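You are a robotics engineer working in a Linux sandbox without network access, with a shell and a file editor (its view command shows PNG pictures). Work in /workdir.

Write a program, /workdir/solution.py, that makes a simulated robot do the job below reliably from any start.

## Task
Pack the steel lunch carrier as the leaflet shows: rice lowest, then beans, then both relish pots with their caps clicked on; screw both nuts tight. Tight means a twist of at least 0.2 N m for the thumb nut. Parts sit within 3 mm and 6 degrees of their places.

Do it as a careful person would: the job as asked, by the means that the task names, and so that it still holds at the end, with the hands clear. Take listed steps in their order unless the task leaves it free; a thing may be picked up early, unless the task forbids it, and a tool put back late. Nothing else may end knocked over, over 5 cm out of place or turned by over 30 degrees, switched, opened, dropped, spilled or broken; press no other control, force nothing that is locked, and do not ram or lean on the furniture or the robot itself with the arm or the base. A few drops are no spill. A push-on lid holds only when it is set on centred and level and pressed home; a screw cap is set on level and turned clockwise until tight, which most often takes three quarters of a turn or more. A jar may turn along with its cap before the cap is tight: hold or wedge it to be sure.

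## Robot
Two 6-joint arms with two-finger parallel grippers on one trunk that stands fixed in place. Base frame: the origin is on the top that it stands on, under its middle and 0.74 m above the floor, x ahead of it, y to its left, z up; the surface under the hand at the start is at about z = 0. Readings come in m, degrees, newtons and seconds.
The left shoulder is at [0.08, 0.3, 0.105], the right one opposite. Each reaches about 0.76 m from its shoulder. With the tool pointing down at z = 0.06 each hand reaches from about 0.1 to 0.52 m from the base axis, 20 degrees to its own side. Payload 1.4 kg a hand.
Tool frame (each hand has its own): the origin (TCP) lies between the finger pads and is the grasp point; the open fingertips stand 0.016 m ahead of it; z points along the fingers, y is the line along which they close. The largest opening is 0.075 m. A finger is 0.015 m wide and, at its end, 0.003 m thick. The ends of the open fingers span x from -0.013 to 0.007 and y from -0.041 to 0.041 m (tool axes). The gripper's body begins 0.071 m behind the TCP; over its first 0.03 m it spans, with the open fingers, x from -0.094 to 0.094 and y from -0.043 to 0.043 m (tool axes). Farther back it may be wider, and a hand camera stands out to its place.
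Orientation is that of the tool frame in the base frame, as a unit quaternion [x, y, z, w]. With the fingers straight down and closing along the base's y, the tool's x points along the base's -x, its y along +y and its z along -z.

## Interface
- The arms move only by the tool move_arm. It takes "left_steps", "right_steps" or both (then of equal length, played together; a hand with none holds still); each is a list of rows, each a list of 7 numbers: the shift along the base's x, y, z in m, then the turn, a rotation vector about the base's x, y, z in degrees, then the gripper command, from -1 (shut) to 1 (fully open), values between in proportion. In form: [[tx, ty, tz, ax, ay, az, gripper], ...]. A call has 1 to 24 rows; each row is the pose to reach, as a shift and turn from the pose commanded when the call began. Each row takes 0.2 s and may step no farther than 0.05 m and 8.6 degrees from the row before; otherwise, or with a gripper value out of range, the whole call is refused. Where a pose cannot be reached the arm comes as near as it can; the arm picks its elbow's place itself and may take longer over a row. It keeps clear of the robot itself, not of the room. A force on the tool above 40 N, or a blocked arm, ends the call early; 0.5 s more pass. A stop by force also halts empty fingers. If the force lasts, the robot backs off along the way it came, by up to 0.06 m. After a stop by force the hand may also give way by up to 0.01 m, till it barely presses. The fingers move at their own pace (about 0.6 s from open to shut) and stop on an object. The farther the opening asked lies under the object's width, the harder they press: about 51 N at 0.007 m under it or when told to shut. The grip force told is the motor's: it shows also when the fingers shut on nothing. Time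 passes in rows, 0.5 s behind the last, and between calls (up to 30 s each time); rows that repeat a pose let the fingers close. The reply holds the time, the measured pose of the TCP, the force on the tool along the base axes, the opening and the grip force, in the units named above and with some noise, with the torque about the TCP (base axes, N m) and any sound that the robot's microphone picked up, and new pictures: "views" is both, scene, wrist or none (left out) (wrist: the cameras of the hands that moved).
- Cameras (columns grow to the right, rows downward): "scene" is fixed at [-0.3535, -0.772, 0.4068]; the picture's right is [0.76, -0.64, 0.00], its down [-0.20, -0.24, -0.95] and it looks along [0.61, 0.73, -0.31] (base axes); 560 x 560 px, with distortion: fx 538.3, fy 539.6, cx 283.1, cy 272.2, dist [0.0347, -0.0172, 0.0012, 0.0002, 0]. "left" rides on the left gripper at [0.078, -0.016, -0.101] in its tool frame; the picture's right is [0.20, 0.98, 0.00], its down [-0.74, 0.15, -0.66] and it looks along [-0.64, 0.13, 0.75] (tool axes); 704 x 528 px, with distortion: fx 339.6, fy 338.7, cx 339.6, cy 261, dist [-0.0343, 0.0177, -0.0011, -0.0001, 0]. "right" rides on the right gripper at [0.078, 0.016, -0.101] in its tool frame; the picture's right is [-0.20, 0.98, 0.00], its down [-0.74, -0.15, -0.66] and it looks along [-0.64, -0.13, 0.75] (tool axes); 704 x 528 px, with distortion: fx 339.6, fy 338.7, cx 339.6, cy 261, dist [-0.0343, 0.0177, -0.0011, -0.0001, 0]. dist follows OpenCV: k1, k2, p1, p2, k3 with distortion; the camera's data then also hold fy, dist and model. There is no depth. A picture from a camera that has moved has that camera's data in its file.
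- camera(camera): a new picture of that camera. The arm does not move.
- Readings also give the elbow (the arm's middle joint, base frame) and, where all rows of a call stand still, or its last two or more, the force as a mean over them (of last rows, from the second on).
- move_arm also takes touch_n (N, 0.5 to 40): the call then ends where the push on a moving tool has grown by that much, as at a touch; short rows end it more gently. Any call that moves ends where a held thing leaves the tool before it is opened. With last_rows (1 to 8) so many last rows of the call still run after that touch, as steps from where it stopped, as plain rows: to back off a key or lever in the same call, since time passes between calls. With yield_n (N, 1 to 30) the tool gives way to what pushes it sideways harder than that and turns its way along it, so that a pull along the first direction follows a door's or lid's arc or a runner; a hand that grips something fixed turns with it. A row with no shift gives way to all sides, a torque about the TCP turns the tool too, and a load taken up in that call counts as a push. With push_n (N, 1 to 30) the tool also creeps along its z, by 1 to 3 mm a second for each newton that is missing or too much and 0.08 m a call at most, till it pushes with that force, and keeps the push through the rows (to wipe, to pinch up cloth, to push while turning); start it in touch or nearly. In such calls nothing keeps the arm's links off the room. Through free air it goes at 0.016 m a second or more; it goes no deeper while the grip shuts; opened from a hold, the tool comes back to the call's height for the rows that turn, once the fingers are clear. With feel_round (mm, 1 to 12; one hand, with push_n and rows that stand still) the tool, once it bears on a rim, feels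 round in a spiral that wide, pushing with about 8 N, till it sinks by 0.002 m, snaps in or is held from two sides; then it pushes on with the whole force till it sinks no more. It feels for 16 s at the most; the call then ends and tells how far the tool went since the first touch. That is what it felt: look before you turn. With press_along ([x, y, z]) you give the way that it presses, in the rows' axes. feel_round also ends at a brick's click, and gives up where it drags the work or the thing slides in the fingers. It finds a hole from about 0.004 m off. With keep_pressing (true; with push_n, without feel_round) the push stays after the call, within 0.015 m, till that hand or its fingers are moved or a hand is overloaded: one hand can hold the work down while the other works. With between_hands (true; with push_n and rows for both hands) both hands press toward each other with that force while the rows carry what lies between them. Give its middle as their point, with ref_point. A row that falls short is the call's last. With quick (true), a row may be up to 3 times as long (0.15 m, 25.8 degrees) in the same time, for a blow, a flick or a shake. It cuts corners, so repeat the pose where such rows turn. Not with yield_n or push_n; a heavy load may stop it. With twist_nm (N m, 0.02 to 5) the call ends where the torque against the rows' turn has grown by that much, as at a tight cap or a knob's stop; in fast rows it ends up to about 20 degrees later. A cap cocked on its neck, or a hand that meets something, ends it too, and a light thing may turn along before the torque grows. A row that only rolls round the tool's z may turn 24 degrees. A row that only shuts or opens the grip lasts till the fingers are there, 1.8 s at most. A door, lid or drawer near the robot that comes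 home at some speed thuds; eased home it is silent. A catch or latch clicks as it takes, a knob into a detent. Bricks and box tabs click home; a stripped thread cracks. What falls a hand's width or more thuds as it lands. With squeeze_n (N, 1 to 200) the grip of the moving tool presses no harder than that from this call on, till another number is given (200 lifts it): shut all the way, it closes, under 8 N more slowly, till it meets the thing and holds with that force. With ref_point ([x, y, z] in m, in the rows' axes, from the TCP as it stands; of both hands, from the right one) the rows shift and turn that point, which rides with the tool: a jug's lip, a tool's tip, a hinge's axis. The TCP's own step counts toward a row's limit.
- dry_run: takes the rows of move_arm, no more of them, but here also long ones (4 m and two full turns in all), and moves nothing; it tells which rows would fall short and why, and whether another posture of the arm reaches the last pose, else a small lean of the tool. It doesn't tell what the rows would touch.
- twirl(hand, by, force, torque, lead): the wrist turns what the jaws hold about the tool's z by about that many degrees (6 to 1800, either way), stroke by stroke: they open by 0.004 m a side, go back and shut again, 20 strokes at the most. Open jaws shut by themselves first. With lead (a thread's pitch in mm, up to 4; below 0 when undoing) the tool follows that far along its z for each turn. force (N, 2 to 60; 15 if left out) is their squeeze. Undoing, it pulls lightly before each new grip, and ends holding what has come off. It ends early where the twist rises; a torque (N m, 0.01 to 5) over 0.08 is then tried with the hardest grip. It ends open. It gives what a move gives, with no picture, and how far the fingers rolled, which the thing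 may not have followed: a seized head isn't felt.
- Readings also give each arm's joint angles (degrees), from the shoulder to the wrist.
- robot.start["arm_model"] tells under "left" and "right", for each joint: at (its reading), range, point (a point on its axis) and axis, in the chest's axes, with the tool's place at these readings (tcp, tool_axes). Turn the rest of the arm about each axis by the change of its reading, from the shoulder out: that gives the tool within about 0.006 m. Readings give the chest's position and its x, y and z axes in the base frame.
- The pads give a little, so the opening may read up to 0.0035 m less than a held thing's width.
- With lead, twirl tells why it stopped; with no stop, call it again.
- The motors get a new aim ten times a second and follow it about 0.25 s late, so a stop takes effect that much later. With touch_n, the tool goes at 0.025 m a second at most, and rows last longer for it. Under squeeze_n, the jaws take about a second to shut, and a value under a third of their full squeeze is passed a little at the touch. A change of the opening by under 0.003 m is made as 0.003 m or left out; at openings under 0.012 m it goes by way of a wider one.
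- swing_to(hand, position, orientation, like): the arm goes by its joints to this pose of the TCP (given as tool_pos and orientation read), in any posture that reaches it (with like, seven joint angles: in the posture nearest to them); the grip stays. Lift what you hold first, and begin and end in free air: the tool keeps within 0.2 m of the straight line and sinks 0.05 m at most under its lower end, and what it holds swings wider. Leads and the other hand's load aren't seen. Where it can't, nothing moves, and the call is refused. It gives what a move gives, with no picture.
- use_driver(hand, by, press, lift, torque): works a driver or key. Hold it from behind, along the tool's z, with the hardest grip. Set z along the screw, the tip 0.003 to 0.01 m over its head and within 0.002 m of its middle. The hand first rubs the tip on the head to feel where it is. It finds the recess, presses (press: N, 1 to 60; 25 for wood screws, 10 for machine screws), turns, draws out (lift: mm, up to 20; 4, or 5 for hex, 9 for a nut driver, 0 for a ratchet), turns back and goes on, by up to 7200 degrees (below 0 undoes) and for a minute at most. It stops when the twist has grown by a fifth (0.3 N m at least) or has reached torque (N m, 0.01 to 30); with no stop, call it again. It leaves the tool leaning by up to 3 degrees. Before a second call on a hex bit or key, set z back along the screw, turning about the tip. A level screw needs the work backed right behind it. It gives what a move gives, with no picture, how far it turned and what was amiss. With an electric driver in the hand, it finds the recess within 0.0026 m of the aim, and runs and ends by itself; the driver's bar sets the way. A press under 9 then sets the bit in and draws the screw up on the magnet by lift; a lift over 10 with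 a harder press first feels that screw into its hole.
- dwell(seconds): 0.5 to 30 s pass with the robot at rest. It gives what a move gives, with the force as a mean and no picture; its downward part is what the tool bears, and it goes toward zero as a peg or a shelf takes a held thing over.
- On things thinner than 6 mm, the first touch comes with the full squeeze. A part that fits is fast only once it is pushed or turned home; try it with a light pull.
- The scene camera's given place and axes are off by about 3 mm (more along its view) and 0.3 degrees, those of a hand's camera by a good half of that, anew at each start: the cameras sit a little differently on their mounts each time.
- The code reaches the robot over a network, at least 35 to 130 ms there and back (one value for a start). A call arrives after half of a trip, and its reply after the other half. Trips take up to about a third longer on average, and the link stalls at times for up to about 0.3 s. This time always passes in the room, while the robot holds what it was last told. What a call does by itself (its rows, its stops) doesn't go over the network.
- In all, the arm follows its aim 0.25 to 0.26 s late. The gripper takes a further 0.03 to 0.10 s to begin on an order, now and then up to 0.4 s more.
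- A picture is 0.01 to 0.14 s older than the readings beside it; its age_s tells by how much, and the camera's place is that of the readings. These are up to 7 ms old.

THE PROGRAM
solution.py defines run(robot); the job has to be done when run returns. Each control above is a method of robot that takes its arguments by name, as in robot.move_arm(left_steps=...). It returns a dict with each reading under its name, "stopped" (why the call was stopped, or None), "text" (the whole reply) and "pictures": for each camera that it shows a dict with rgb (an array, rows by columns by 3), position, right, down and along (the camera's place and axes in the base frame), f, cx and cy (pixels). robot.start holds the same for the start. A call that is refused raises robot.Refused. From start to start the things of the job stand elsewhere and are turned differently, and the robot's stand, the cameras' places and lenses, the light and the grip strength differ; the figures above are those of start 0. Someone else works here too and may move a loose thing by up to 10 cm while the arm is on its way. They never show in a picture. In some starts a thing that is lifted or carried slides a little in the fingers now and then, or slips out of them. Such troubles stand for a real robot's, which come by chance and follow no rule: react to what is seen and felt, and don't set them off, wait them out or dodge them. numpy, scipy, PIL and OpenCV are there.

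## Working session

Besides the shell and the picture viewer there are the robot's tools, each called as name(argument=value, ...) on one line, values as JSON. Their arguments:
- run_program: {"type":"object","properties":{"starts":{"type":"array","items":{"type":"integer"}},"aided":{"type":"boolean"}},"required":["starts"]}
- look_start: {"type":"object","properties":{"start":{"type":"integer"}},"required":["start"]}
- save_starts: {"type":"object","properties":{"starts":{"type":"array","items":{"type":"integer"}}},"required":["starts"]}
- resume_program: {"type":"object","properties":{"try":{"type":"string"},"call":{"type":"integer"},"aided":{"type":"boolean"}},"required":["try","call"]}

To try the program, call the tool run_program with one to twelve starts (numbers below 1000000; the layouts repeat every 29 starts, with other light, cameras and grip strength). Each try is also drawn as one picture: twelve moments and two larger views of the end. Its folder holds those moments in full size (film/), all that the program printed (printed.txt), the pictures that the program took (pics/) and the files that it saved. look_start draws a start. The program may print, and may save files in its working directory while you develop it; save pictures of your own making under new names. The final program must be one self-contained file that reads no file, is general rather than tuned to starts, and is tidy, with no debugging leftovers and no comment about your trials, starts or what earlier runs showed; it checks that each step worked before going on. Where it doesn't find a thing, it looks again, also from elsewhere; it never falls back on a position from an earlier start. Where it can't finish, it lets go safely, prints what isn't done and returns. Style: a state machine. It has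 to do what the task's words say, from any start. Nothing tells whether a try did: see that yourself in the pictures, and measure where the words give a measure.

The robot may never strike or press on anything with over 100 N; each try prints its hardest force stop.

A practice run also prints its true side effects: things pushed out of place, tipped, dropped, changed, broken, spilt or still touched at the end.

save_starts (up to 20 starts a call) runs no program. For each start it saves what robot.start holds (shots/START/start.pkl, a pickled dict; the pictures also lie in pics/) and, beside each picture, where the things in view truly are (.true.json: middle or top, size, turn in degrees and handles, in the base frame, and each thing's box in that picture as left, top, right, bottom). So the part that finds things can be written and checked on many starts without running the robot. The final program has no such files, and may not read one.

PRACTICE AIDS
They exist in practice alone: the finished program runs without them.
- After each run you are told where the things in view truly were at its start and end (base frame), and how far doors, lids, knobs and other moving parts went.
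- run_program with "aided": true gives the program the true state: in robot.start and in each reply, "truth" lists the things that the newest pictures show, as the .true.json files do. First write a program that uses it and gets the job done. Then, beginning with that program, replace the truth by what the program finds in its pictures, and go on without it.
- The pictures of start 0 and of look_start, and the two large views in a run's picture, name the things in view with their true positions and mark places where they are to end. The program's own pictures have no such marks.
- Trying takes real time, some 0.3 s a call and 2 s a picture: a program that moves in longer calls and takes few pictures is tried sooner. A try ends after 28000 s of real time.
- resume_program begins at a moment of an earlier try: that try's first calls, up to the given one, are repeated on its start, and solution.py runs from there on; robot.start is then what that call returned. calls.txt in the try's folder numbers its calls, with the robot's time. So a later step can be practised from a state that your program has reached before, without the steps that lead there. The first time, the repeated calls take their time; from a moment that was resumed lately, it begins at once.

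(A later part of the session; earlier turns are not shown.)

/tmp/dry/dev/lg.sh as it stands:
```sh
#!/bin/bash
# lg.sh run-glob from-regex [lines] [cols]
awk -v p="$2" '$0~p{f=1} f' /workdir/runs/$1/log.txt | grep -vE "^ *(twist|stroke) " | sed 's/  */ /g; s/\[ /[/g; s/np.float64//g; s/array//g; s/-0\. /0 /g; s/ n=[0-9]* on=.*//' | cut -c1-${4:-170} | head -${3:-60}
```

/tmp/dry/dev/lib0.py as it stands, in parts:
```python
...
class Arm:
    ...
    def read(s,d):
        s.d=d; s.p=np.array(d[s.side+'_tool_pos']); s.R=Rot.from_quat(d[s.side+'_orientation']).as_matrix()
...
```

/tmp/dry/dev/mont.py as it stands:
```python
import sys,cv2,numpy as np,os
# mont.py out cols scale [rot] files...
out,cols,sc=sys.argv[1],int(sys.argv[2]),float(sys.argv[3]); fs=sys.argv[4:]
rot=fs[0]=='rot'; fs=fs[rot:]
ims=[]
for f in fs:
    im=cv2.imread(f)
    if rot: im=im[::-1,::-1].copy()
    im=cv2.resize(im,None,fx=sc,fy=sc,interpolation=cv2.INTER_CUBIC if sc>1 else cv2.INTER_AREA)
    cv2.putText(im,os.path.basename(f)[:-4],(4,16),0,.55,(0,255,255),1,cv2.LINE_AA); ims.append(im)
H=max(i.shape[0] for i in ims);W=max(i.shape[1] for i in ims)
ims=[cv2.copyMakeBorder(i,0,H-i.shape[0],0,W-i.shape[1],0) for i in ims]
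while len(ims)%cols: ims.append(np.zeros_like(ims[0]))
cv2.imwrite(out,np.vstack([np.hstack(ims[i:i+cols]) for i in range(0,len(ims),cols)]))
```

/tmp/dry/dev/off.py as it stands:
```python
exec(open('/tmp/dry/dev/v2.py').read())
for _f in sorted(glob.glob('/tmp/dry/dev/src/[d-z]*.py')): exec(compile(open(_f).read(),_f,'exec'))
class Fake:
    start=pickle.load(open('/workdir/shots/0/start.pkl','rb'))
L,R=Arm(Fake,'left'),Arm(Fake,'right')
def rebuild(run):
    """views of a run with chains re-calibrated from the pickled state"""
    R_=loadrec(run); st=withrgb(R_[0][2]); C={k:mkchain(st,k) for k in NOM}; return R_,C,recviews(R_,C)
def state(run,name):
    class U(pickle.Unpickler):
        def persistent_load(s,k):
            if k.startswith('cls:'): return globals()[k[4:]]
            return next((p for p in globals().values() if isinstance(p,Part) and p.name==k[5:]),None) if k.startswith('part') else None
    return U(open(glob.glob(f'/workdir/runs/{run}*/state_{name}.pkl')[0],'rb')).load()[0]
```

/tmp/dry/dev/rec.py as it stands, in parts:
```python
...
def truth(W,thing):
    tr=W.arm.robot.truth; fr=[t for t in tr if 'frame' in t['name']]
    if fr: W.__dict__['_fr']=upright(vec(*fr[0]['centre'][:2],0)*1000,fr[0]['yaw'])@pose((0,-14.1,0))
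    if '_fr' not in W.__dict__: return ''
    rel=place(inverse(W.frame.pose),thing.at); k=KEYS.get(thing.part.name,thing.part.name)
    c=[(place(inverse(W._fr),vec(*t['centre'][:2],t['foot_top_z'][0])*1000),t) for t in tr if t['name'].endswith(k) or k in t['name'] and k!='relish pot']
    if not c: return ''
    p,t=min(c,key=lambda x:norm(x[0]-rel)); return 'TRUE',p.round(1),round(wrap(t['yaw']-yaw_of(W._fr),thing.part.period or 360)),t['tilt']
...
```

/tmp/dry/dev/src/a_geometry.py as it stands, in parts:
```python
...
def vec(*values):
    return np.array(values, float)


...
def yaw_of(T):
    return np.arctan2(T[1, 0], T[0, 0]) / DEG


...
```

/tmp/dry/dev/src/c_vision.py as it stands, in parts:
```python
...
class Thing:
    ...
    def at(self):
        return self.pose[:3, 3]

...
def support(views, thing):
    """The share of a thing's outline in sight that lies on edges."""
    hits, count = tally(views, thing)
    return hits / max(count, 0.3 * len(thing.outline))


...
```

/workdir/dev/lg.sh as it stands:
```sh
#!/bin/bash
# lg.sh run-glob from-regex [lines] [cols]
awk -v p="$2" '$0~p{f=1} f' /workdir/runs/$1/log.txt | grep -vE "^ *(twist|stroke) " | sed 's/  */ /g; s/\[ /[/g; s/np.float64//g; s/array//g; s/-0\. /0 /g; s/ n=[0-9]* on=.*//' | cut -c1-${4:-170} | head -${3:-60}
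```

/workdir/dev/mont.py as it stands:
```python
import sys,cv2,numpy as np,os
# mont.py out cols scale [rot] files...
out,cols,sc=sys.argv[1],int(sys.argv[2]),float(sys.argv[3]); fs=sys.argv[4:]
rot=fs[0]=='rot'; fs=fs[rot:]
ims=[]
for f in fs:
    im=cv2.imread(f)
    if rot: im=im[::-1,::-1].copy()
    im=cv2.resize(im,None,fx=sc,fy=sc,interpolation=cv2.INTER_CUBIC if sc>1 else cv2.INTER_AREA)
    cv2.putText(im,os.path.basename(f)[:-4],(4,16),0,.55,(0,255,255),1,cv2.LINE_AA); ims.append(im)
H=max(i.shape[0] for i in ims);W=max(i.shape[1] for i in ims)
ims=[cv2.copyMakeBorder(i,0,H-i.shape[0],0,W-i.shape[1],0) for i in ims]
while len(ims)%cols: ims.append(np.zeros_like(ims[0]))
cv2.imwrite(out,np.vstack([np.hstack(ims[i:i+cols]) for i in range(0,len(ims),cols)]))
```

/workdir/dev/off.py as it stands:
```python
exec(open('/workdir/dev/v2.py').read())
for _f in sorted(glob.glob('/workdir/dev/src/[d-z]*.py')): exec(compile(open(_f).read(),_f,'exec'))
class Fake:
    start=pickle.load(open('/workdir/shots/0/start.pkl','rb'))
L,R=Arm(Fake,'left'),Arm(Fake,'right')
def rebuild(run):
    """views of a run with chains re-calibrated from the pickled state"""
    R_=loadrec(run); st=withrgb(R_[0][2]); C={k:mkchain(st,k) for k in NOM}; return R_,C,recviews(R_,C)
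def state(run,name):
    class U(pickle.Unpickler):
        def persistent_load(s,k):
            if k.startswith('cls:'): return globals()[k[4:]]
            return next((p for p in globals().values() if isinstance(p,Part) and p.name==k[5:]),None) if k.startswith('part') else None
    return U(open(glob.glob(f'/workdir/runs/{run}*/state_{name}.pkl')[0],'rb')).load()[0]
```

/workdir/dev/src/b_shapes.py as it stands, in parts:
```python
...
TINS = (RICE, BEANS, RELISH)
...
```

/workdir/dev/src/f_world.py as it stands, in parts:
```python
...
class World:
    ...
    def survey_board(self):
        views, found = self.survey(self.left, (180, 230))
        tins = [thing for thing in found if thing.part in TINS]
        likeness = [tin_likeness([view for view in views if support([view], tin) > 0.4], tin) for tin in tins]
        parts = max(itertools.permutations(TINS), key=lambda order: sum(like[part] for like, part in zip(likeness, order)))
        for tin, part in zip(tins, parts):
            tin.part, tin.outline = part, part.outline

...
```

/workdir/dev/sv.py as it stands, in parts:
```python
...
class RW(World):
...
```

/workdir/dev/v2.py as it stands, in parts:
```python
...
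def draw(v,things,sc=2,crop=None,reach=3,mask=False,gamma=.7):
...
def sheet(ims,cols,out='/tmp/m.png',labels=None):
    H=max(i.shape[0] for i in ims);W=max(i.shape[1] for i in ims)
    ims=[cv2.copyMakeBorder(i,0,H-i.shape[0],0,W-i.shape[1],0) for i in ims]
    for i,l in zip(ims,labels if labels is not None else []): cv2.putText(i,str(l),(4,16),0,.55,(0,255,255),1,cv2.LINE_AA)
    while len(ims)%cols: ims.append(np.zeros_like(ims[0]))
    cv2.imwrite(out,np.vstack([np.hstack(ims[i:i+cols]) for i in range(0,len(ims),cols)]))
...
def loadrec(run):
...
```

```bash
cd /workdir/dev; cat > /tmp/t.py <<'EOF'
LIB=1
exec(open('/workdir/dev/sv.py').read())
ims=[]
for run in ('037_start2','037_start4'):
    W=RW(run); W.survey_board(); V,found=W.surveys[W.left]
    print([(t.part.name[:4],t.at.round(),round(yaw_of(t.pose)),[round(support([v],t),2) for v in V]) for t in W.things if t.part in TINS])
    print([(t['name'],np.round(vec(*t['centre'])*1000),t['yaw']) for t in W.truth.values() if t['name'].endswith('tin')])
    ims+=[draw(v,W.things,.9) for v in V]
sheet(ims,3)
EOF
python3 /tmp/t.py; ./lg.sh 037_start2 '===== rice' 24
```

```text
[('rice', array([195., 317.,   8.]), 0, [np.float64(0.93), np.float64(0.56), np.float64(0.44)]), ('bean', array([195., 187.,   8.]), 0, [np.float64(0.91), np.float64(0.0), np.float64(0.87)]), ('reli', array([226., 422.,   8.]), 0, [np.float64(0.1), np.float64(0.82), np.float64(0.0)])]
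[('rice tin', array([205., 314.,  31.]), 0.0), ('bean tin', array([205., 184.,  31.]), 0.0), ('relish tin', array([205., 444.,  31.]), 0.0), ('relish tin', array([236., 420.,  31.]), 0.0)]
[('reli', array([218., 442.,   8.]), 0, [np.float64(0.9), np.float64(0.9), np.float64(0.0)]), ('bean', array([218., 182.,   8.]), 0, [np.float64(0.76), np.float64(0.0), np.float64(0.8)]), ('rice', array([245., 299.,   8.]), 0, [np.float64(0.17), np.float64(0.59), np.float64(0.71)])]
[('rice tin', array([205., 314.,  31.]), 0.0), ('bean tin', array([205., 184.,  31.]), 0.0), ('relish tin', array([205., 444.,  31.]), 0.0), ('rice tin', array([232., 300.,  31.]), 0.0)]
===== rice tin
> start_over 32
> choose 33
 suited [(5.5, 34), (5.5, 34), (5.5, 40), (5.5, 40), (5.5, 40)]
 # 34 dry_run {'every row is in reach': ''}
 grasp rice tin 8.67 [194.47 317.15 7.98] pitch 40.0 yaw -24.07
> pick 34
 loose 0.66 [-1.1 0.31 -0.01 0 -0.01 -0.15] [0.27 -0.08 1.33 0.05 0.21 0.01]
TROUBLE the fingers do not get round the rice tin 44
> start_over 44
> choose 44
 suited [(5.5, 34), (5.5, 34), (5.5, 40), (5.5, 40), (5.5, 40)]
 # 45 dry_run {'left hand would fall short': "row 1, 2, 3, 4, 5, 6 (row 1: the arm would meet the robot's body; short by 0.015 m and 4.0 degrees; another posture of the a
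 # 46 dry_run {'left hand would fall short': "row 1, 2, 3, 4, 5, 6 (row 1: the arm would meet the robot's body; short by 0.017 m and 7.0 degrees; another posture of the a
 # 47 dry_run {'left hand would fall short': "row 1, 2, 3, 4, 5, 6 (row 1: the arm would meet the robot's body; short by 0.015 m and 4.0 degrees; another posture of the a
 # 48 dry_run {'left hand would fall short': "row 1, 2, 3, 4, 5, 6 (row 1: the arm would meet the robot's body; short by 0.017 m and 7.0 degrees; another posture of the a
 grasp rice tin 8.91 [193.37 317.47 7.97] pitch 0.0 yaw 11.77
 spot 6 6 6.11 [210. 304. 8.]
> pick 48
 rebase [0.31 1.39 2. 2. 2. 0.59]
 loose 0.9 [0.75 -0.34 0. 0 0. 0.21] [-0.19 0.08 -0.47 0.07 -0.2 0.01]
 rebase [0.02 -1.17 -1.59 -2. -1.62 -0.21]
 shut 2.2 54.0 [0.27 -0.19 -0.07 -0.04 -0.08 -0.2 ]
 load [0.99, 0.57] 2 [2.05 -0.85 0.07 -0.14 -0.03 -1.58] 2.2
```

View /tmp/m.png

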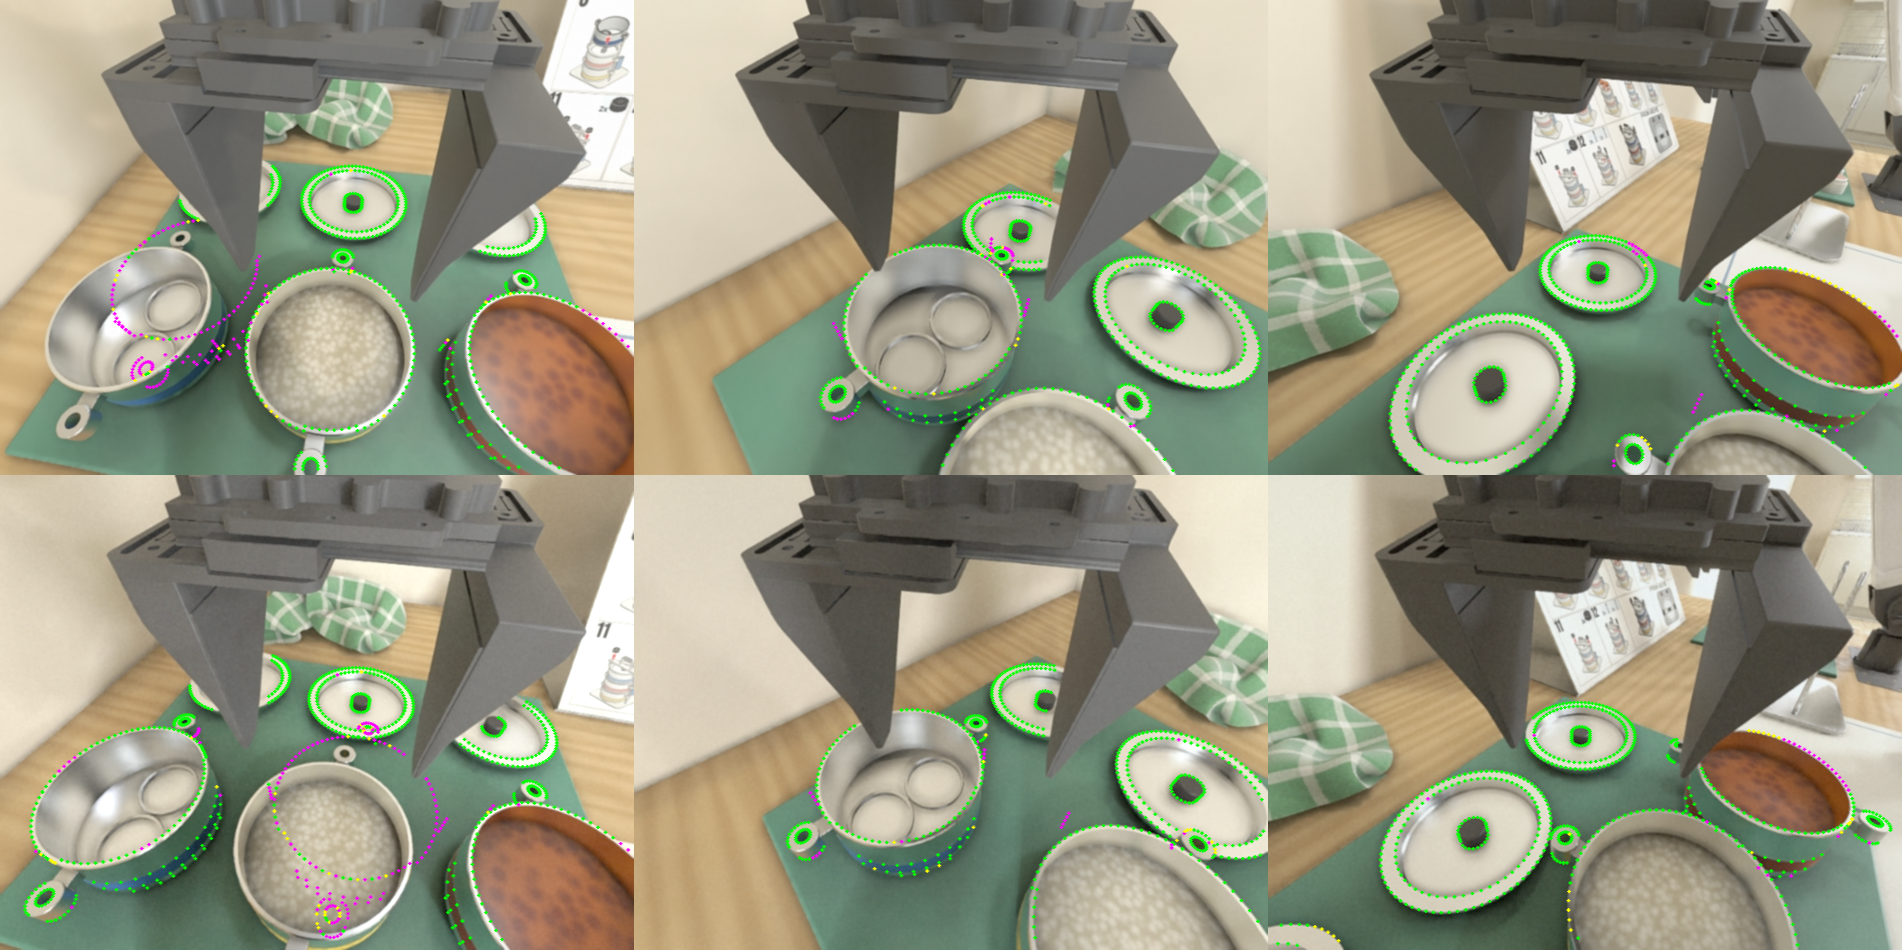

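```bash
cd /workdir/dev; cat calls.py dq.py; python3 dq.py 037_start2 left 33 60 2>&1 | cut -c1-200; python3 - <<'EOF'
exec(open('/workdir/dev/off.py').read())
R=loadrec('037_start2')
for i in (34,45,46): print(i,R[i][2]['text'][:700])
for i in (36,40,41): print(i,R[i][0],R[i][2]['text'][:500])
EOF
```

```text
import pickle,sys,glob,numpy as np
np.set_printoptions(precision=1,suppress=True,linewidth=200)
f=open(glob.glob('/workdir/runs/'+sys.argv[1])[0]+'/rec.pkl','rb'); R=[]
while True:
    try: R.append(pickle.load(f))
    except EOFError: break
side=sys.argv[2]; a,b=int(sys.argv[3]),int(sys.argv[4]); base=int(sys.argv[5]) if len(sys.argv)>5 else 0
for i in range(a,b+1):
    n,kw,d=R[i-base]
    rows=kw.get(side+'_steps'); o={k:v for k,v in kw.items() if 'steps' not in k}
    print(i,n,o,(len(rows),np.array(rows[-1])*[1e3,1e3,1e3,1,1,1,1]) if rows else '', *([np.array(d[side+'_tool_pos'])*1000,'F',np.array(d[side+'_contact_force']),'w',d[side+'_width'],np.array(d[side+'_joint angles'])] if side+'_width' in d else []),(d.get('stopped') or '')[:90],[k[:150] for k in d if 'reach' in k and 'every' not in k],d.get('heard',''))
exec(open('/workdir/dev/off.py').read())
R_=loadrec(sys.argv[1]); side=sys.argv[2]; A=Arm(type('F',(),{'start':withrgb(R_[0][2])}),side)
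last=None
for i in range(int(sys.argv[3])-3,int(sys.argv[4])+1):
    n,kw,d=R_[i]
    if side+'_width' not in d: continue
    A.read(d); q=A.motors
    if side+'_steps' in kw and last is not None:
        tw=np.array(kw[side+'_steps'][-1][:6])*[1e3,1e3,1e3,DEG,DEG,DEG]; T,ax,pt=A.chain.forward((q+last)/2,False)
        print(i,len(kw[side+'_steps']),'cmd',np.linalg.solve(A.chain.jacobian(T[:3,3],ax,pt),tw)/DEG,'dq',(q-last)/DEG,'q',(q/DEG).round(1))
    last=q
35 9 cmd [-49.44 -20.03  31.   -14.04 -31.99 -61.93] dq [-52.23 -22.53  34.01 -15.35 -36.83 -62.52] q [-48.9 -38.3 139.9  62.3  51.8 -65.8]
38 4 cmd [-0.97  0.65  6.92 -6.45 -0.46 -0.98] dq [-1.34  0.39  5.48 -6.36 -2.08 -0.99] q [-50.3 -37.8 145.4  55.9  49.7 -66.8]
39 2 cmd [ 0.72 -0.55  1.13  0.42  1.82  0.22] dq [ 0.38 -0.84  0.64 -0.52  0.38  0.22] q [-49.9 -38.6 146.   55.3  50.1 -66.6]
40 2 cmd [ 0.05  0.89  0.51  0.99  0.55 -0.51] dq [ 0.13  0.02  0.19 -0.06  0.23 -0.45] q [-49.8 -38.6 146.2  55.3  50.3 -67. ]
41 2 cmd [0.08 0.41 0.08 0.67 0.07 0.64] dq [ 0.05  0.52 -0.26  0.13  0.07  0.43] q [-49.8 -38.1 146.   55.4  50.4 -66.6]
42 2 cmd [-0.15  0.05 -0.03  0.41 -0.03 -0.36] dq [ 0.13  0.02  0.07 -0.04 -0.08 -0.03] q [-49.6 -38.  146.1  55.4  50.3 -66.6]
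43 2 cmd [-0.32 -0.02 -0.02  0.42  0.02  0.11] dq [-0.23  0.14  0.03  0.06 -0.25 -0.03] q [-49.9 -37.9 146.1  55.4  50.1 -66.6]
44 2 cmd [-0.02 -0.28 -0.01  0.31  0.01  0.05] dq [-0.25 -0.02  0.01  0.07 -0.11 -0.37] q [-50.1 -37.9 146.1  55.5  49.9 -67. ]
49 18 cmd [ 49.93  11.82 -14.63   8.36  33.03  85.71] dq [ 56.8   21.71 -17.72  16.13  41.46  88.82] q [  6.7 -16.2 128.4  71.6  91.4  21.8]
52 4 cmd [-0.03  0.52  3.72 -8.84 -2.02 -0.47] dq [ 0.19  0.42  4.12 -9.39 -1.36 -0.21] q [  7.1 -15.7 132.5  62.2  90.   21.7]
53 2 cmd [-0.71 -0.61 -0.25 -0.08 -0.43  0.  ] dq [-0.58 -0.2  -0.05 -0.21 -0.48 -0.1 ] q [  6.6 -15.9 132.4  61.9  89.6  21.6]
54 2 cmd [-0. -0. -0.  0. -0.  0.] dq [ 0.   -0.09  0.03 -0.08 -0.08 -0.11] q [  6.6 -16.  132.5  61.9  89.5  21.5]
55 5 cmd [ 0.29 -1.5  -6.47  8.46  0.43 -0.17] dq [ 0.13 -0.78 -6.29  7.4  -0.08  0.  ] q [  6.7 -16.8 126.2  69.3  89.4  21.5]
58 2 cmd [ 3.25  4.11 -2.81 -1.64  0.37  3.52] dq [ 3.    3.5  -2.69 -0.98  0.    3.47] q [  9.7 -13.3 123.5  68.3  89.4  25. ]
59 4 cmd [ 0.03  1.14  5.51 -6.51  0.07 -0.47] dq [ 0.05  1.13  4.92 -6.24  0.17 -0.54] q [  9.8 -12.2 128.4  62.   89.6  24.5]
60 4 cmd [ 0.03  0.4   1.49 -1.99 -0.03  0.49] dq [ 0.15  0.41  0.96 -1.38  0.01  0.26] q [  9.9 -11.8 129.4  60.7  89.6  24.7]
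34 every row is in reach
45 left hand would fall short: row 1, 2, 3, 4, 5, 6 (row 1: the arm would meet the robot's body; short by 0.015 m and 4.0 degrees; another posture of the arm reaches the last pose)
46 left hand would fall short: row 1, 2, 3, 4, 5, 6 (row 1: the arm would meet the robot's body; short by 0.017 m and 7.0 degrees; another posture of the arm reaches the last pose)
36 dwell time_s: 84.0
left_tool_pos: [0.2154, 0.3698, 0.0956]
left_orientation: [0.182, 0.919, -0.064, 0.344]
left_contact_force: [0.8, 1.2, 0.3]
left_mean force: [0.21, 1.04, 1.1]
left_torque: [0.01, 0.04, 0.03]
left_width: 0.0179
left_finger_force: 0.1
left_joint angles: [-49.0, -38.4, 0.0, 140.0, 62.2, 51.7, -65.7]
left_elbow: [-0.0338, 0.1908, 0.3123]
right_tool_pos: [0.2528, -0.3363, 0.1985]
right_orientation: [0.106, 0.982, -0.009, 0.153]
right_contact_force: [1.4, 0.2, 1.8]
right_mean force: [1.12
40 move_arm time_s: 87.5
left_tool_pos: [0.2188, 0.3716, 0.0712]
left_orientation: [0.189, 0.912, -0.057, 0.359]
left_contact_force: [-2.7, -0.7, 13.4]
left_torque: [0.08, -0.03, 0.06]
left_width: 0.0176
left_finger_force: 0.0
left_joint angles: [-49.7, -38.7, 0.0, 146.4, 55.2, 50.3, -66.8]
left_elbow: [-0.034, 0.1888, 0.3109]
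right_tool_pos: [0.2528, -0.3363, 0.1985]
right_orientation: [0.106, 0.982, -0.009, 0.153]
right_contact_force: [0.6, 0.5, 0.5]
right_torque: [-0.05, 0.05, -0.05]
right_width: 0.075
r
41 move_arm time_s: 88.5
left_tool_pos: [0.2188, 0.3715, 0.0711]
left_orientation: [0.185, 0.914, -0.061, 0.357]
left_contact_force: [-3.2, 1.4, 15.0]
left_torque: [0.1, 0.04, 0.04]
left_width: 0.0179
left_finger_force: 0.0
left_joint angles: [-49.6, -38.2, 0.0, 146.1, 55.3, 50.4, -66.4]
left_elbow: [-0.033, 0.1911, 0.3118]
right_tool_pos: [0.2527, -0.3363, 0.1984]
right_orientation: [0.106, 0.982, -0.009, 0.153]
right_contact_force: [0.5, 0.4, 0.5]
right_torque: [-0.03, 0.01, -0.01]
right_width: 0.075
righ
```

```bash
cd /workdir/dev; ./lg.sh 037_start13 '===== spoon' 100 150 | grep -vE "^>|^clock|state|suited"
```

```text
===== spoon
 grasp spoon 8.63 [336.47 -383.27 8.05] pitch 8.0 yaw -103.69
 loose 0.72 [-0.68 0.42 0. 0 0 11. ] [0.17 -0.11 -0.18 0.14 0.27 0 ]
 shut 4.3 54.8 [-0.02 0.28 0.4 -0.15 0.33 0.31]
 load [0.85, 0.8] 2 [-0.94 0.62 0.02 0.28 0.14 0 ] 3.9
 carry 4.71
 load [0.77, 0.78] 2 [-0.09 -1.02 1.79 -0.51 0.04 0 ] 3.9
 carrier 0.59 298 [0.13 -0.19 -0.05] [-0.58 0.86 -0.01 -0.35 -0.08 0.13]
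 carrier 0.46 309 [1. -1.01 -0.15] [-0.14 0.14 0.01 -0.38 -0.15 0. ]
 base [0.07 0.1 0. 0 0. 0.01]
 set [-0.38 0.22 0.3 ]
 down 27.4 [-0.59 -0.15 1.1 ] [1.4 1. 1. ]
 down 7.4 [-0.76 -0.38 1.1 ] [2.2 1.4 1.2]
 down 8 [-0.96 0.09 1.08] [2.1 1.2 1. ]
 down 0 [-1.3 -0.19 1.58] [3.5 2.9 5.2]
 carrier 0.46 313 [-0.09 -0.06 -0.07] [0.4 0.25 0.32 -0.27 0.12 0.14]
 carrier 0.35 315 [-0.32 -0.17 -0.27] [0.05 0.02 0.39 -0.29 0.13 0 ]
 base [-0.01 0.03 0 0 0. -0.05]
 PLACED spoon [0.82, 0.71, 0.75] [-0.61 0.39 0.3 -0.31 0.22 2.22] ('TRUE', ([-30.3, 70.4, 6. ]), 1, 0)
===== fork
 grasp fork 8.66 [334.35 -433.07 8.01] pitch 15.0 yaw -101.52
 loose 0.68 [-0.94 0.01 0. 0 -0.01 16.53] [0.23 0 -0.33 0.27 0.46 -0.01]
 shut 1.2 55.4 [0.29 0.35 -1.18 0.15 0.12 -0.15]
 load [0.84, 0.72] 2 [0 1.55 -0.21 0.59 0.08 -0.01] 1.2
 carry 6.83
 load [0.79, 0.77] 2 [0.05 0.02 0.13 -0.01 -0.05 0 ] 1.2
 carrier 0.59 621 [-0.04 0.26 0.04] [0.17 -1.2 0.06 -0.09 0.08 -0.09]
 carrier 0.46 622 [-0.37 1.31 0.15] [0.05 -0.18 -0.03 -0.06 0.08 0 ]
 base [0.01 -0.02 0. 0 0 0.12]
 set [-0.55 -0.09 -0.12]
 down 27.4 [-0.45 0.99 11.88] [0.8 -0.5 8.2]
TROUBLE the fork does not go in 748
 carry 6.94
 load [0.75, 0.77] 2 [-0.39 -1.57 1.64 -0.79 0.15 0 ] 1.2
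 carrier 0.57 629 [-0.04 0.27 0.01] [0.17 -1.23 -0.38 0.17 0.13 0 ]
 carrier 0.45 633 [-0.21 1.37 0.02] [0.03 -0.19 -0.41 0.19 0.13 0. ]
 base [0.02 0.01 0. 0 0 0.09]
 set [0.13 -0.5 0.11]
 down 27.4 [1.21 1.19 13.4 ] [0. -0.4 10. ]
TROUBLE the fork does not go in 755
 find carrier 0.71 [-0.52 1.31 0.08 -0.02 0 -0.28]
 carry 6.86
 rebase [-1.05 -0.19 0.2 -0.02 -0.65 -0.82]
 load [0.88, 0.8] 2 [0.09 0.58 -0.04 0.27 -0.03 0 ] 1.2
 carrier 0.57 621 [0.16 -0.03 0.09] [-0.75 0.16 -0.07 0.16 0.11 -0.13]
 carrier 0.45 610 [0.52 -0.26 0.28] [-0.07 0.04 -0.18 0.18 0.1 0.01]
 base [-0.03 0.01 0. 0 0 0.06]
 rebase [0.93 -0.14 0.27 -0.33 0.71 1.06]
 set [0.11 0.53 -0.09]
 down 27.4 [0.14 0.71 13.72] [-0.1 -0.4 10.5]
TROUBLE the fork does not go in 770
 carry 6.74
 load [0.85, 0.77] 2 [-0.09 0.18 -0.11 0.13 0.14 0 ] 1.2
 carrier 0.6 613 [0.08 -0.06 0.04] [-0.35 0.28 -0.06 0.1 0.11 -0.06]
 carrier 0.48 614 [0.24 -0.34 0.12] [-0.03 0.05 -0.08 0.11 0.1 0. ]
 base [0.01 -0.01 0. 0 0 0.05]
 set [0.45 0.1 -0.21]
 down 27.4 [0.86 1.73 13.47] [0.2 -1.3 9.5]
TROUBLE the fork does not go in 778
 carry 6.32
 load [0.84, 0.77] 2 [-0.2 0.01 -0.03 0.05 0.15 0. ] 1.2
 carrier 0.56 602 [-0.01 -0.03 0.05] [0.05 0.14 0.11 0.06 0.11 -0.11]
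 carrier 0.43 601 [-0.28 -0.2 0.17] [0.04 0.03 0.08 0.06 0.1 -0.01]
 base [0 0.02 0. 0 0 0.02]
 set [0.23 0.46 0.11]
```

```bash
cd /workdir/runs; ls 037_start13/p7[4-9]*.jpg 037_start13/p8*.jpg | tr '\n' ' '; python3 ../dev/mont.py /tmp/m.png 2 0.9 037_start13/p743.jpg 037_start13/p752.jpg 2>&1 | tail -1; grep -h -A12 "===== \(spoon\|fork\)" 037_start*/log.txt | grep -E "grasp|loose|shut|load" | sed 's/  */ /g' | cut -c1-100 | head -60
```

```text
037_start13/p744.jpg 037_start13/p752.jpg 037_start13/p759.jpg 037_start13/p762.jpg 037_start13/p774.jpg 037_start13/p782.jpg 037_start13/p79.jpg 037_start13/p790.jpg 037_start13/p812.jpg 037_start13/p82.jpg 037_start13/p822.jpg 037_start13/p829.jpg 037_start13/p843.jpg 037_start13/p855.jpg 037_start13/p89.jpg 
 grasp spoon 5.55 [ 375.42 -365.14 8.05] pitch 22.0 yaw -89.83
 loose 0.69 [0.47 0.41 0. 0. 0. 3.95] [-0.12 -0.1 -0.38 -0. -0.07 -0.01]
 shut 4.0 60.0 [ 1.29 -0.34 -0.44 -0.09 -0.28 -0.1 ]
 load [0.73, 0.68] 2 [-2.08 1.53 -0.35 0.64 0.59 -0. ] 4.0
 load [0.86, 0.86] 2 [-0.18 -1.09 1.48 -0.58 0.21 -0. ] 4.0
 grasp fork 8.68 [ 376.96 -415.99 8. ] pitch 30.0 yaw -88.27
 loose 0.56 [-2.13 0.86 0. -0. -0.01 -1.28] [ 0.53 -0.21 -0.04 0.04 0.67 0.05]
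 shut 1.0 60.1 [ 0.34 -0.62 -0.61 -0.02 0.31 -0.3 ]
 load [0.79, 0.81] 2 [-0.51 2.63 1.37 1.26 0.01 0. ] 1.0
 load [0.84, 0.79] 2 [-0.01 -0.16 -0.02 -0.07 -0.02 -0. ] 1.0
 grasp spoon 8.63 [ 336.47 -383.27 8.05] pitch 8.0 yaw -103.69
 loose 0.72 [-0.68 0.42 0. -0. -0. 11. ] [ 0.17 -0.11 -0.18 0.14 0.27 -0. ]
 shut 4.3 54.8 [-0.02 0.28 0.4 -0.15 0.33 0.31]
 load [0.85, 0.8] 2 [-0.94 0.62 0.02 0.28 0.14 -0. ] 3.9
 load [0.77, 0.78] 2 [-0.09 -1.02 1.79 -0.51 0.04 -0. ] 3.9
 grasp fork 8.66 [ 334.35 -433.07 8.01] pitch 15.0 yaw -101.52
 loose 0.68 [-0.94 0.01 0. -0. -0.01 16.53] [ 0.23 -0. -0.33 0.27 0.46 -0.01]
 shut 1.2 55.4 [ 0.29 0.35 -1.18 0.15 0.12 -0.15]
 load [0.84, 0.72] 2 [-0. 1.55 -0.21 0.59 0.08 -0.01] 1.2
 load [0.79, 0.77] 2 [ 0.05 0.02 0.13 -0.01 -0.05 -0. ] 1.2
 grasp spoon 8.7 [ 309.33 -352.31 8.06] pitch 8.0 yaw -84.77
 loose 0.71 [ 1.26 -0.5 0. 0. 0. 0.14] [-0.31 0.12 -0.23 0.01 -0.34 -0.02]
 shut 3.9 54.2 [ 0.59 -1.41 0.31 -0.18 -0.39 -0.13]
 load [0.74, 0.71] 2 [-1.32 0.43 -0.02 0.17 0.41 0. ] 3.9
 load [0.71, 0.72] 2 [-0.55 -0.79 1.46 -0.32 0.52 -0. ] 3.9
 grasp fork 8.66 [ 310.17 -402.65 8.02] pitch 15.0 yaw -97.95
 loose 0.73 [-0.18 0.1 0. 0. 0. 5.19] [ 0.04 -0.03 -0.44 -0.01 -0.22 -0. ]
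 shut 1.1 54.0 [-0.03 -0.58 0.91 0.07 -0.26 -0.15]
 load [0.86, 0.81] 2 [ 0.19 1.67 -0.08 0.66 -0.1 -0. ] 1.1
 load [0.83, 0.77] 2 [-0.35 0.04 0.1 0.03 0.19 -0.01] 1.1
 grasp spoon 8.71 [ 348.35 -378.33 8.03] pitch 8.0 yaw -89.89
 loose 0.7 [0.76 0.04 0. 0. 0. 2.16] [-0.19 -0.01 -0.31 0.01 -0.2 -0.01]
 shut 4.1 53.6 [-0.57 -0.27 0.46 -0.19 -0.25 0.01]
 load [0.82, 0.8] 2 [-1.35 1.09 -0.14 0.47 0.34 0. ] 4.1
 load [0.76, 0.7] 2 [ 0.11 -0.26 0.21 -0.15 0.04 0. ] 4.1
 grasp fork 8.64 [ 347.42 -429.04 7.99] pitch 22.0 yaw -105.75
 loose 0.53 [ 0.77 0.04 -0. 0. 0.01 -1.18] [-0.19 -0.01 0.11 -0.35 -0.69 -0.01]
 shut 1.2 54.4 [ 0.08 -1.16 -0.05 -0.45 -0.1 -0.47]
 load [0.86, 0.83] 2 [ 0.33 1.34 -0.26 0.5 -0.16 -0. ] 1.2
 load [0.79, 0.77] 2 [-0.23 -0.2 -0.02 -0.06 0.12 0. ] 1.2
 grasp spoon 8.68 [ 331.06 -357.86 8.05] pitch 15.0 yaw -86.85
 loose 0.72 [ 1.71 -0.41 0. 0. 0. 2.88] [-0.43 0.1 -0.19 0.01 -0.22 -0.03]
 shut 4.3 52.7 [-0.64 0.63 -1.72 0.05 0.1 -0.04]
 load [0.59, 0.56] 2 [-1.29 0.85 -0.17 0.37 0.35 -0.01] 4.3
 load [0.69, 0.67] 2 [ 0.42 0.08 0.3 -0.03 -0.13 -0. ] 4.3
 grasp fork 7.88 [ 331.51 -408.1 8. ] pitch 15.0 yaw -106.15
 loose 0.71 [ 0.12 -0.27 0. -0. -0. 11.11] [-0.03 0.07 -0.26 0.11 0.02 -0.02]
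 shut 1.2 52.7 [-0.41 -0.02 0.58 -0.07 -0.24 -0.15]
 load [0.73, 0.69] 2 [-0.09 0.62 -0.03 0.23 0.02 0.01] 1.2
 load [0.85, 0.8] 2 [-0.59 -0.93 0.04 -0.36 0.35 0.01] 1.2
 grasp spoon 8.7 [ 327.93 -352.28 8.09] pitch 15.0 yaw -84.28
 loose 0.75 [ 1. 0.48 0. 0. 0. -1.38] [-0.25 -0.12 -0.28 0. -0.03 -0.02]
 shut 4.1 53.0 [-0.17 0.87 0.16 0. -0.19 -0.02]
 load [0.67, 0.68] 2 [-1.82 1.63 1.46 0.88 0.5 -0. ] 4.1
 load [0.81, 0.75] 2 [ 0.2 0.05 0.09 -0.01 -0.11 -0. ] 4.1
 grasp fork 8.47 [ 328.42 -402.35 8. ] pitch 15.0 yaw -105.68
 loose 0.68 [ 1.72 0.27 0. 0. 0.01 13.83] [-0.43 -0.07 -0.1 -0.18 -0.33 -0.05]
 shut 1.3 52.7 [-0.55 0.06 -0.61 0.04 -0.04 0.2 ]
 load [0.84, 0.85] 2 [ 0.06 1.53 1.24 0.74 -0.07 -0. ] 1.1
 load [0.82, 0.77] 2 [-0.24 0.23 0. 0.12 0.17 0.01] 1.1
```

```bash
cd /workdir/runs; python3 ../dev/mont.py /tmp/m.png 2 0.9 037_start13/p744.jpg 037_start13/p752.jpg 2>&1 | tail -1; cat ../dev/cut2.py | head -50
```

```text
exec(open('/workdir/dev/off.py').read())
def say(*a,**k): pass
drawn=say; chance=say
W=state('033','s17'); R_=loadrec('033')
for t in W.things: t.outline=t.part.outline
V={v.n+358:v for v in recviews(R_,{'right':W.right.chain}) if v.n+358>797}
def lens(hw,hh,z,sw,count):
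    o=oval(hw-sw,hh-sw,z,count); o=samples(o[:,:3],o[:,3:6],ANY,sw,-Y)
    return join(o,moved(o,upright((0,0,0),180)))
def spoon(G,foot=False):
    o=[shaft((0,0,41),(0,0,G['zt']-4),G['r'],RED,14),ring(G['rt']-1,G['zt']-1,RED,12,FAR,swell=1),*[line((s*G['nw'],0,82),(s*G['nw'],0,96),ANY,5) for s in SIDES],lens(G['hw'],G['hh'],G['zc'],G['sw'],32)]
    if foot: o+=[shaft((0,0,5),(0,0,41),G['r'],RED,9),ring(G['rb']-G['sb'],G['z0']+G['sb'],RED,14,(1,0),swell=G['sb'])]
    return join(*o)
held=lambda G,v=None:spoon(G,True); stand=lambda G,v=None:spoon(G)
G=dict(zt=78,r=4.8,rt=4.3,nw=3.2,hw=15,hh=22,zc=119,sw=1.3,rb=4.8,sb=3.3,z0=0)
items=[]; ex={}
for n,z,b in ((821,6,stand),(824,6,stand),(846,6,stand),(849,6,stand),(830,54,held),(855,53,held),(833,56.3,held)):
    v=V[n]; v.blockers=W.packed; v.spread=Hands.CLOSE
    c=W.carrier(leeway(1.5,.05,.03,.5)); adjust([(v,c)],Hands.NEARING); v.anchor=v.slack.copy()
    T=c.pose@pose((-SOCKET_X,SOCKET_Y,z)); 
    if b is held: T=shifted(T,{830:(0,-2,0),855:(0,1,0),833:(0,0.5,0)}[n])
    t=Thing(SPOON,T,leeway(.3,.1,.3,4) if b is stand else leeway(.5,.3,.3 if n!=833 else 1.5,2)); t.outline=b(G); v.blockers=[]
    print(n,fit_alone(v,t,Hands.NEARING),between(T,t.pose)*D6,v.slack*D6); items.append((v,t,b))
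keys=['zt','r','rt','hh','zc','sw','z0','sb']
for it in range(12):
    e=fit_params(G,keys,items,3 if it<6 else 2,damp=3.)
    for v,t,b in items: fit_alone(v,t,(2,2))
showG(G); print(e)
for v,t,b in items: print(support([v],t),between(t.expected,t.pose)*D6)
sheet([draw(v,[t],4,800)[:,270:530] for v,t,b in items],7)
```

View /tmp/m.png

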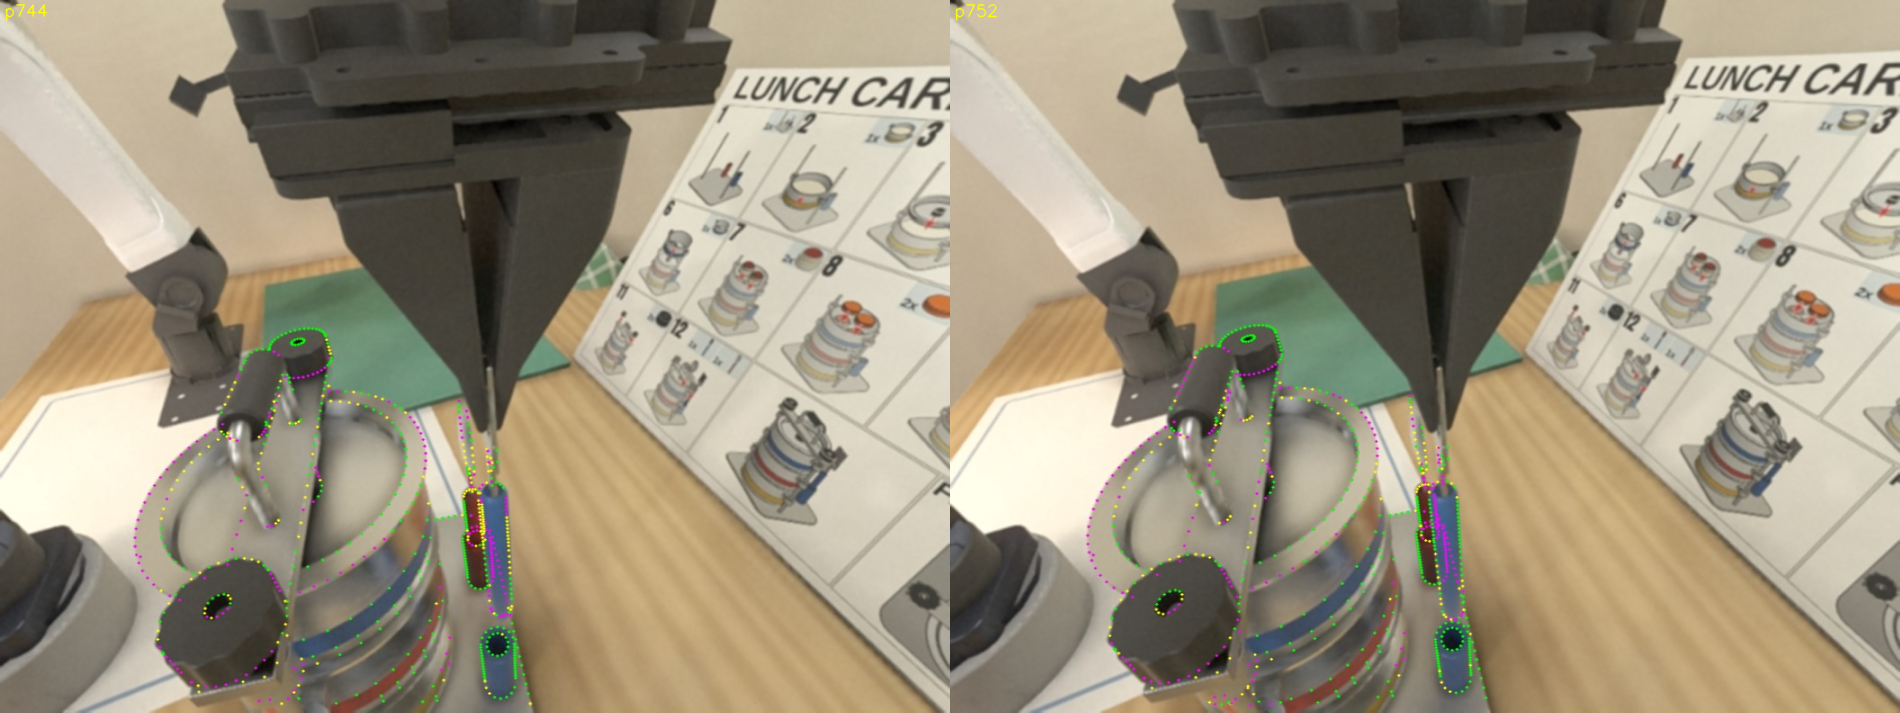

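```bash
cd /workdir/dev; cat > /tmp/t.py <<'EOF'
exec(open('/workdir/dev/off.py').read())
R=loadrec('037_start13')
for i in (735,738,744,752,762,774,782,790,812,822,829,843,855):
    d=R[i][2]
    for t in d.get('truth') or []:
        if 'fork' in t['name'] or (i in(744,855) and ('frame' in t['name'] or 'spoon' in t['name'])): print(i,{k:v for k,v in t.items() if k not in('box','boxes')})
EOF
python3 /tmp/t.py | cut -c1-260;  ./lg.sh 037_start13 'TROUBLE the fork does not go in 778' 200 150 | grep -E "down|set|TROUBLE|PLACED|grasp|load"
```

```text
735 {'name': 'blue lunch fork', 'centre': [0.326, -0.43, 0.077], 'size': [0.022, 0.01, 0.138], 'yaw': -92.0, 'tilt': 0, 'foot_top_z': [0.008, 0.146]}
738 {'name': 'blue lunch fork', 'centre': [0.324, -0.426, 0.121], 'size': [0.022, 0.01, 0.138], 'yaw': -85.0, 'tilt': 1, 'foot_top_z': [0.052, 0.19]}
744 {'name': 'lunch carrier frame', 'centre': [0.194, -0.082, 0.084], 'size': [0.16, 0.141, 0.168], 'yaw': -101.0, 'tilt': 0, 'foot_top_z': [0.0, 0.168]}
744 {'name': 'red lunch spoon', 'centre': [0.255, -0.063, 0.076], 'size': [0.03, 0.01, 0.141], 'yaw': 80.0, 'tilt': 0, 'foot_top_z': [0.006, 0.147]}
744 {'name': 'blue lunch fork', 'centre': [0.247, -0.124, 0.146], 'size': [0.022, 0.01, 0.138], 'yaw': 79.0, 'tilt': 1, 'foot_top_z': [0.076, 0.215]}
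752 {'name': 'blue lunch fork', 'centre': [0.245, -0.124, 0.143], 'size': [0.022, 0.01, 0.138], 'yaw': 79.0, 'tilt': 0, 'foot_top_z': [0.074, 0.212]}
762 {'name': 'blue lunch fork', 'centre': [0.248, -0.122, 0.143], 'size': [0.022, 0.01, 0.138], 'yaw': 79.0, 'tilt': 2, 'foot_top_z': [0.074, 0.212]}
774 {'name': 'blue lunch fork', 'centre': [0.241, -0.122, 0.143], 'size': [0.022, 0.01, 0.138], 'yaw': 79.0, 'tilt': 1, 'foot_top_z': [0.074, 0.213]}
782 {'name': 'blue lunch fork', 'centre': [0.245, -0.12, 0.143], 'size': [0.022, 0.01, 0.138], 'yaw': 79.0, 'tilt': 1, 'foot_top_z': [0.074, 0.212]}
790 {'name': 'blue lunch fork', 'centre': [0.244, -0.124, 0.144], 'size': [0.022, 0.01, 0.138], 'yaw': 79.0, 'tilt': 1, 'foot_top_z': [0.075, 0.213]}
812 {'name': 'blue lunch fork', 'centre': [0.327, -0.43, 0.077], 'size': [0.022, 0.01, 0.138], 'yaw': -85.0, 'tilt': 0, 'foot_top_z': [0.008, 0.146]}
822 {'name': 'blue lunch fork', 'centre': [0.244, -0.122, 0.143], 'size': [0.022, 0.01, 0.138], 'yaw': 79.0, 'tilt': 1, 'foot_top_z': [0.073, 0.212]}
829 {'name': 'blue lunch fork', 'centre': [0.244, -0.122, 0.143], 'size': [0.022, 0.01, 0.138], 'yaw': 79.0, 'tilt': 1, 'foot_top_z': [0.074, 0.213]}
843 {'name': 'blue lunch fork', 'centre': [0.246, -0.123, 0.142], 'size': [0.022, 0.01, 0.138], 'yaw': 79.0, 'tilt': 1, 'foot_top_z': [0.073, 0.211]}
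855 {'name': 'lunch carrier frame', 'centre': [0.194, -0.082, 0.084], 'size': [0.16, 0.141, 0.168], 'yaw': -101.0, 'tilt': 0, 'foot_top_z': [0.0, 0.168]}
855 {'name': 'red lunch spoon', 'centre': [0.255, -0.063, 0.076], 'size': [0.03, 0.01, 0.141], 'yaw': 80.0, 'tilt': 0, 'foot_top_z': [0.006, 0.147]}
855 {'name': 'blue lunch fork', 'centre': [0.244, -0.122, 0.075], 'size': [0.022, 0.01, 0.138], 'yaw': 80.0, 'tilt': 0, 'foot_top_z': [0.006, 0.144]}
TROUBLE the fork does not go in 778
 load [0.84, 0.77] 2 [-0.2 0.01 -0.03 0.05 0.15 0. ] 1.2
 set [0.23 0.46 0.11]
 down 27.4 [0.26 -0.2 13.74] [1.4 1.3 12.4]
TROUBLE the fork does not go in 786
 load [0.83, 0.69] 2 [0.09 0.1 -0.02 0.06 -0.02 0.01] 1.2
 set [-0.28 0.6 0.06]
 down 27.4 [0.65 1.37 13.27] [1.1 -1. 10.2]
TROUBLE the fork does not go in 800
 grasp fork 8.74 [335.22 -431.79 8.02] pitch 15.0 yaw -84.99
 load [0.84, 0.88] 2 [-0.19 2.64 2.08 1.22 0.21 0 ] 1.2
 load [0.86, 0.76] 2 [-0.03 0.2 -0.02 0.09 0.02 0. ] 1.2
 set [-0.47 0.09 -0.08]
 down 27.4 [0.16 1. 14.01] [0.6 -0.7 10.6]
TROUBLE the fork does not go in 825
 load [0.83, 0.79] 2 [-0.01 0.02 -0.03 0.02 0.01 0 ] 1.2
 set [0.98 -0.4 0.98]
 down 27.4 [1.49 0.03 13.88] [1.8 3. 13. ]
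TROUBLE the fork does not go in 839
 load [0.85, 0.8] 2 [-0.01 -0.02 -0.01 0 0.01 0. ] 1.2
 set [-0.2 0.48 -0.02]
 down 27.4 [-1.64 -1.45 -0.44] [2.1 0.5 1.4]
 down 7.4 [-1.65 -1.43 -1.08] [0.9 0.3 1. ]
 down 8 [-1.61 -1.41 -1.68] [1. -0.4 -0.6]
 down 0 [-1.54 -1.66 1.88] [0.9 1.6 4.4]
 PLACED fork [0.79, 0.65, 0.66] [-0.02 0.07 0.16 -0.32 -0.11 -0.94] ('TRUE', ([29.7, 70.8, 6. ]), 1, 0)
```

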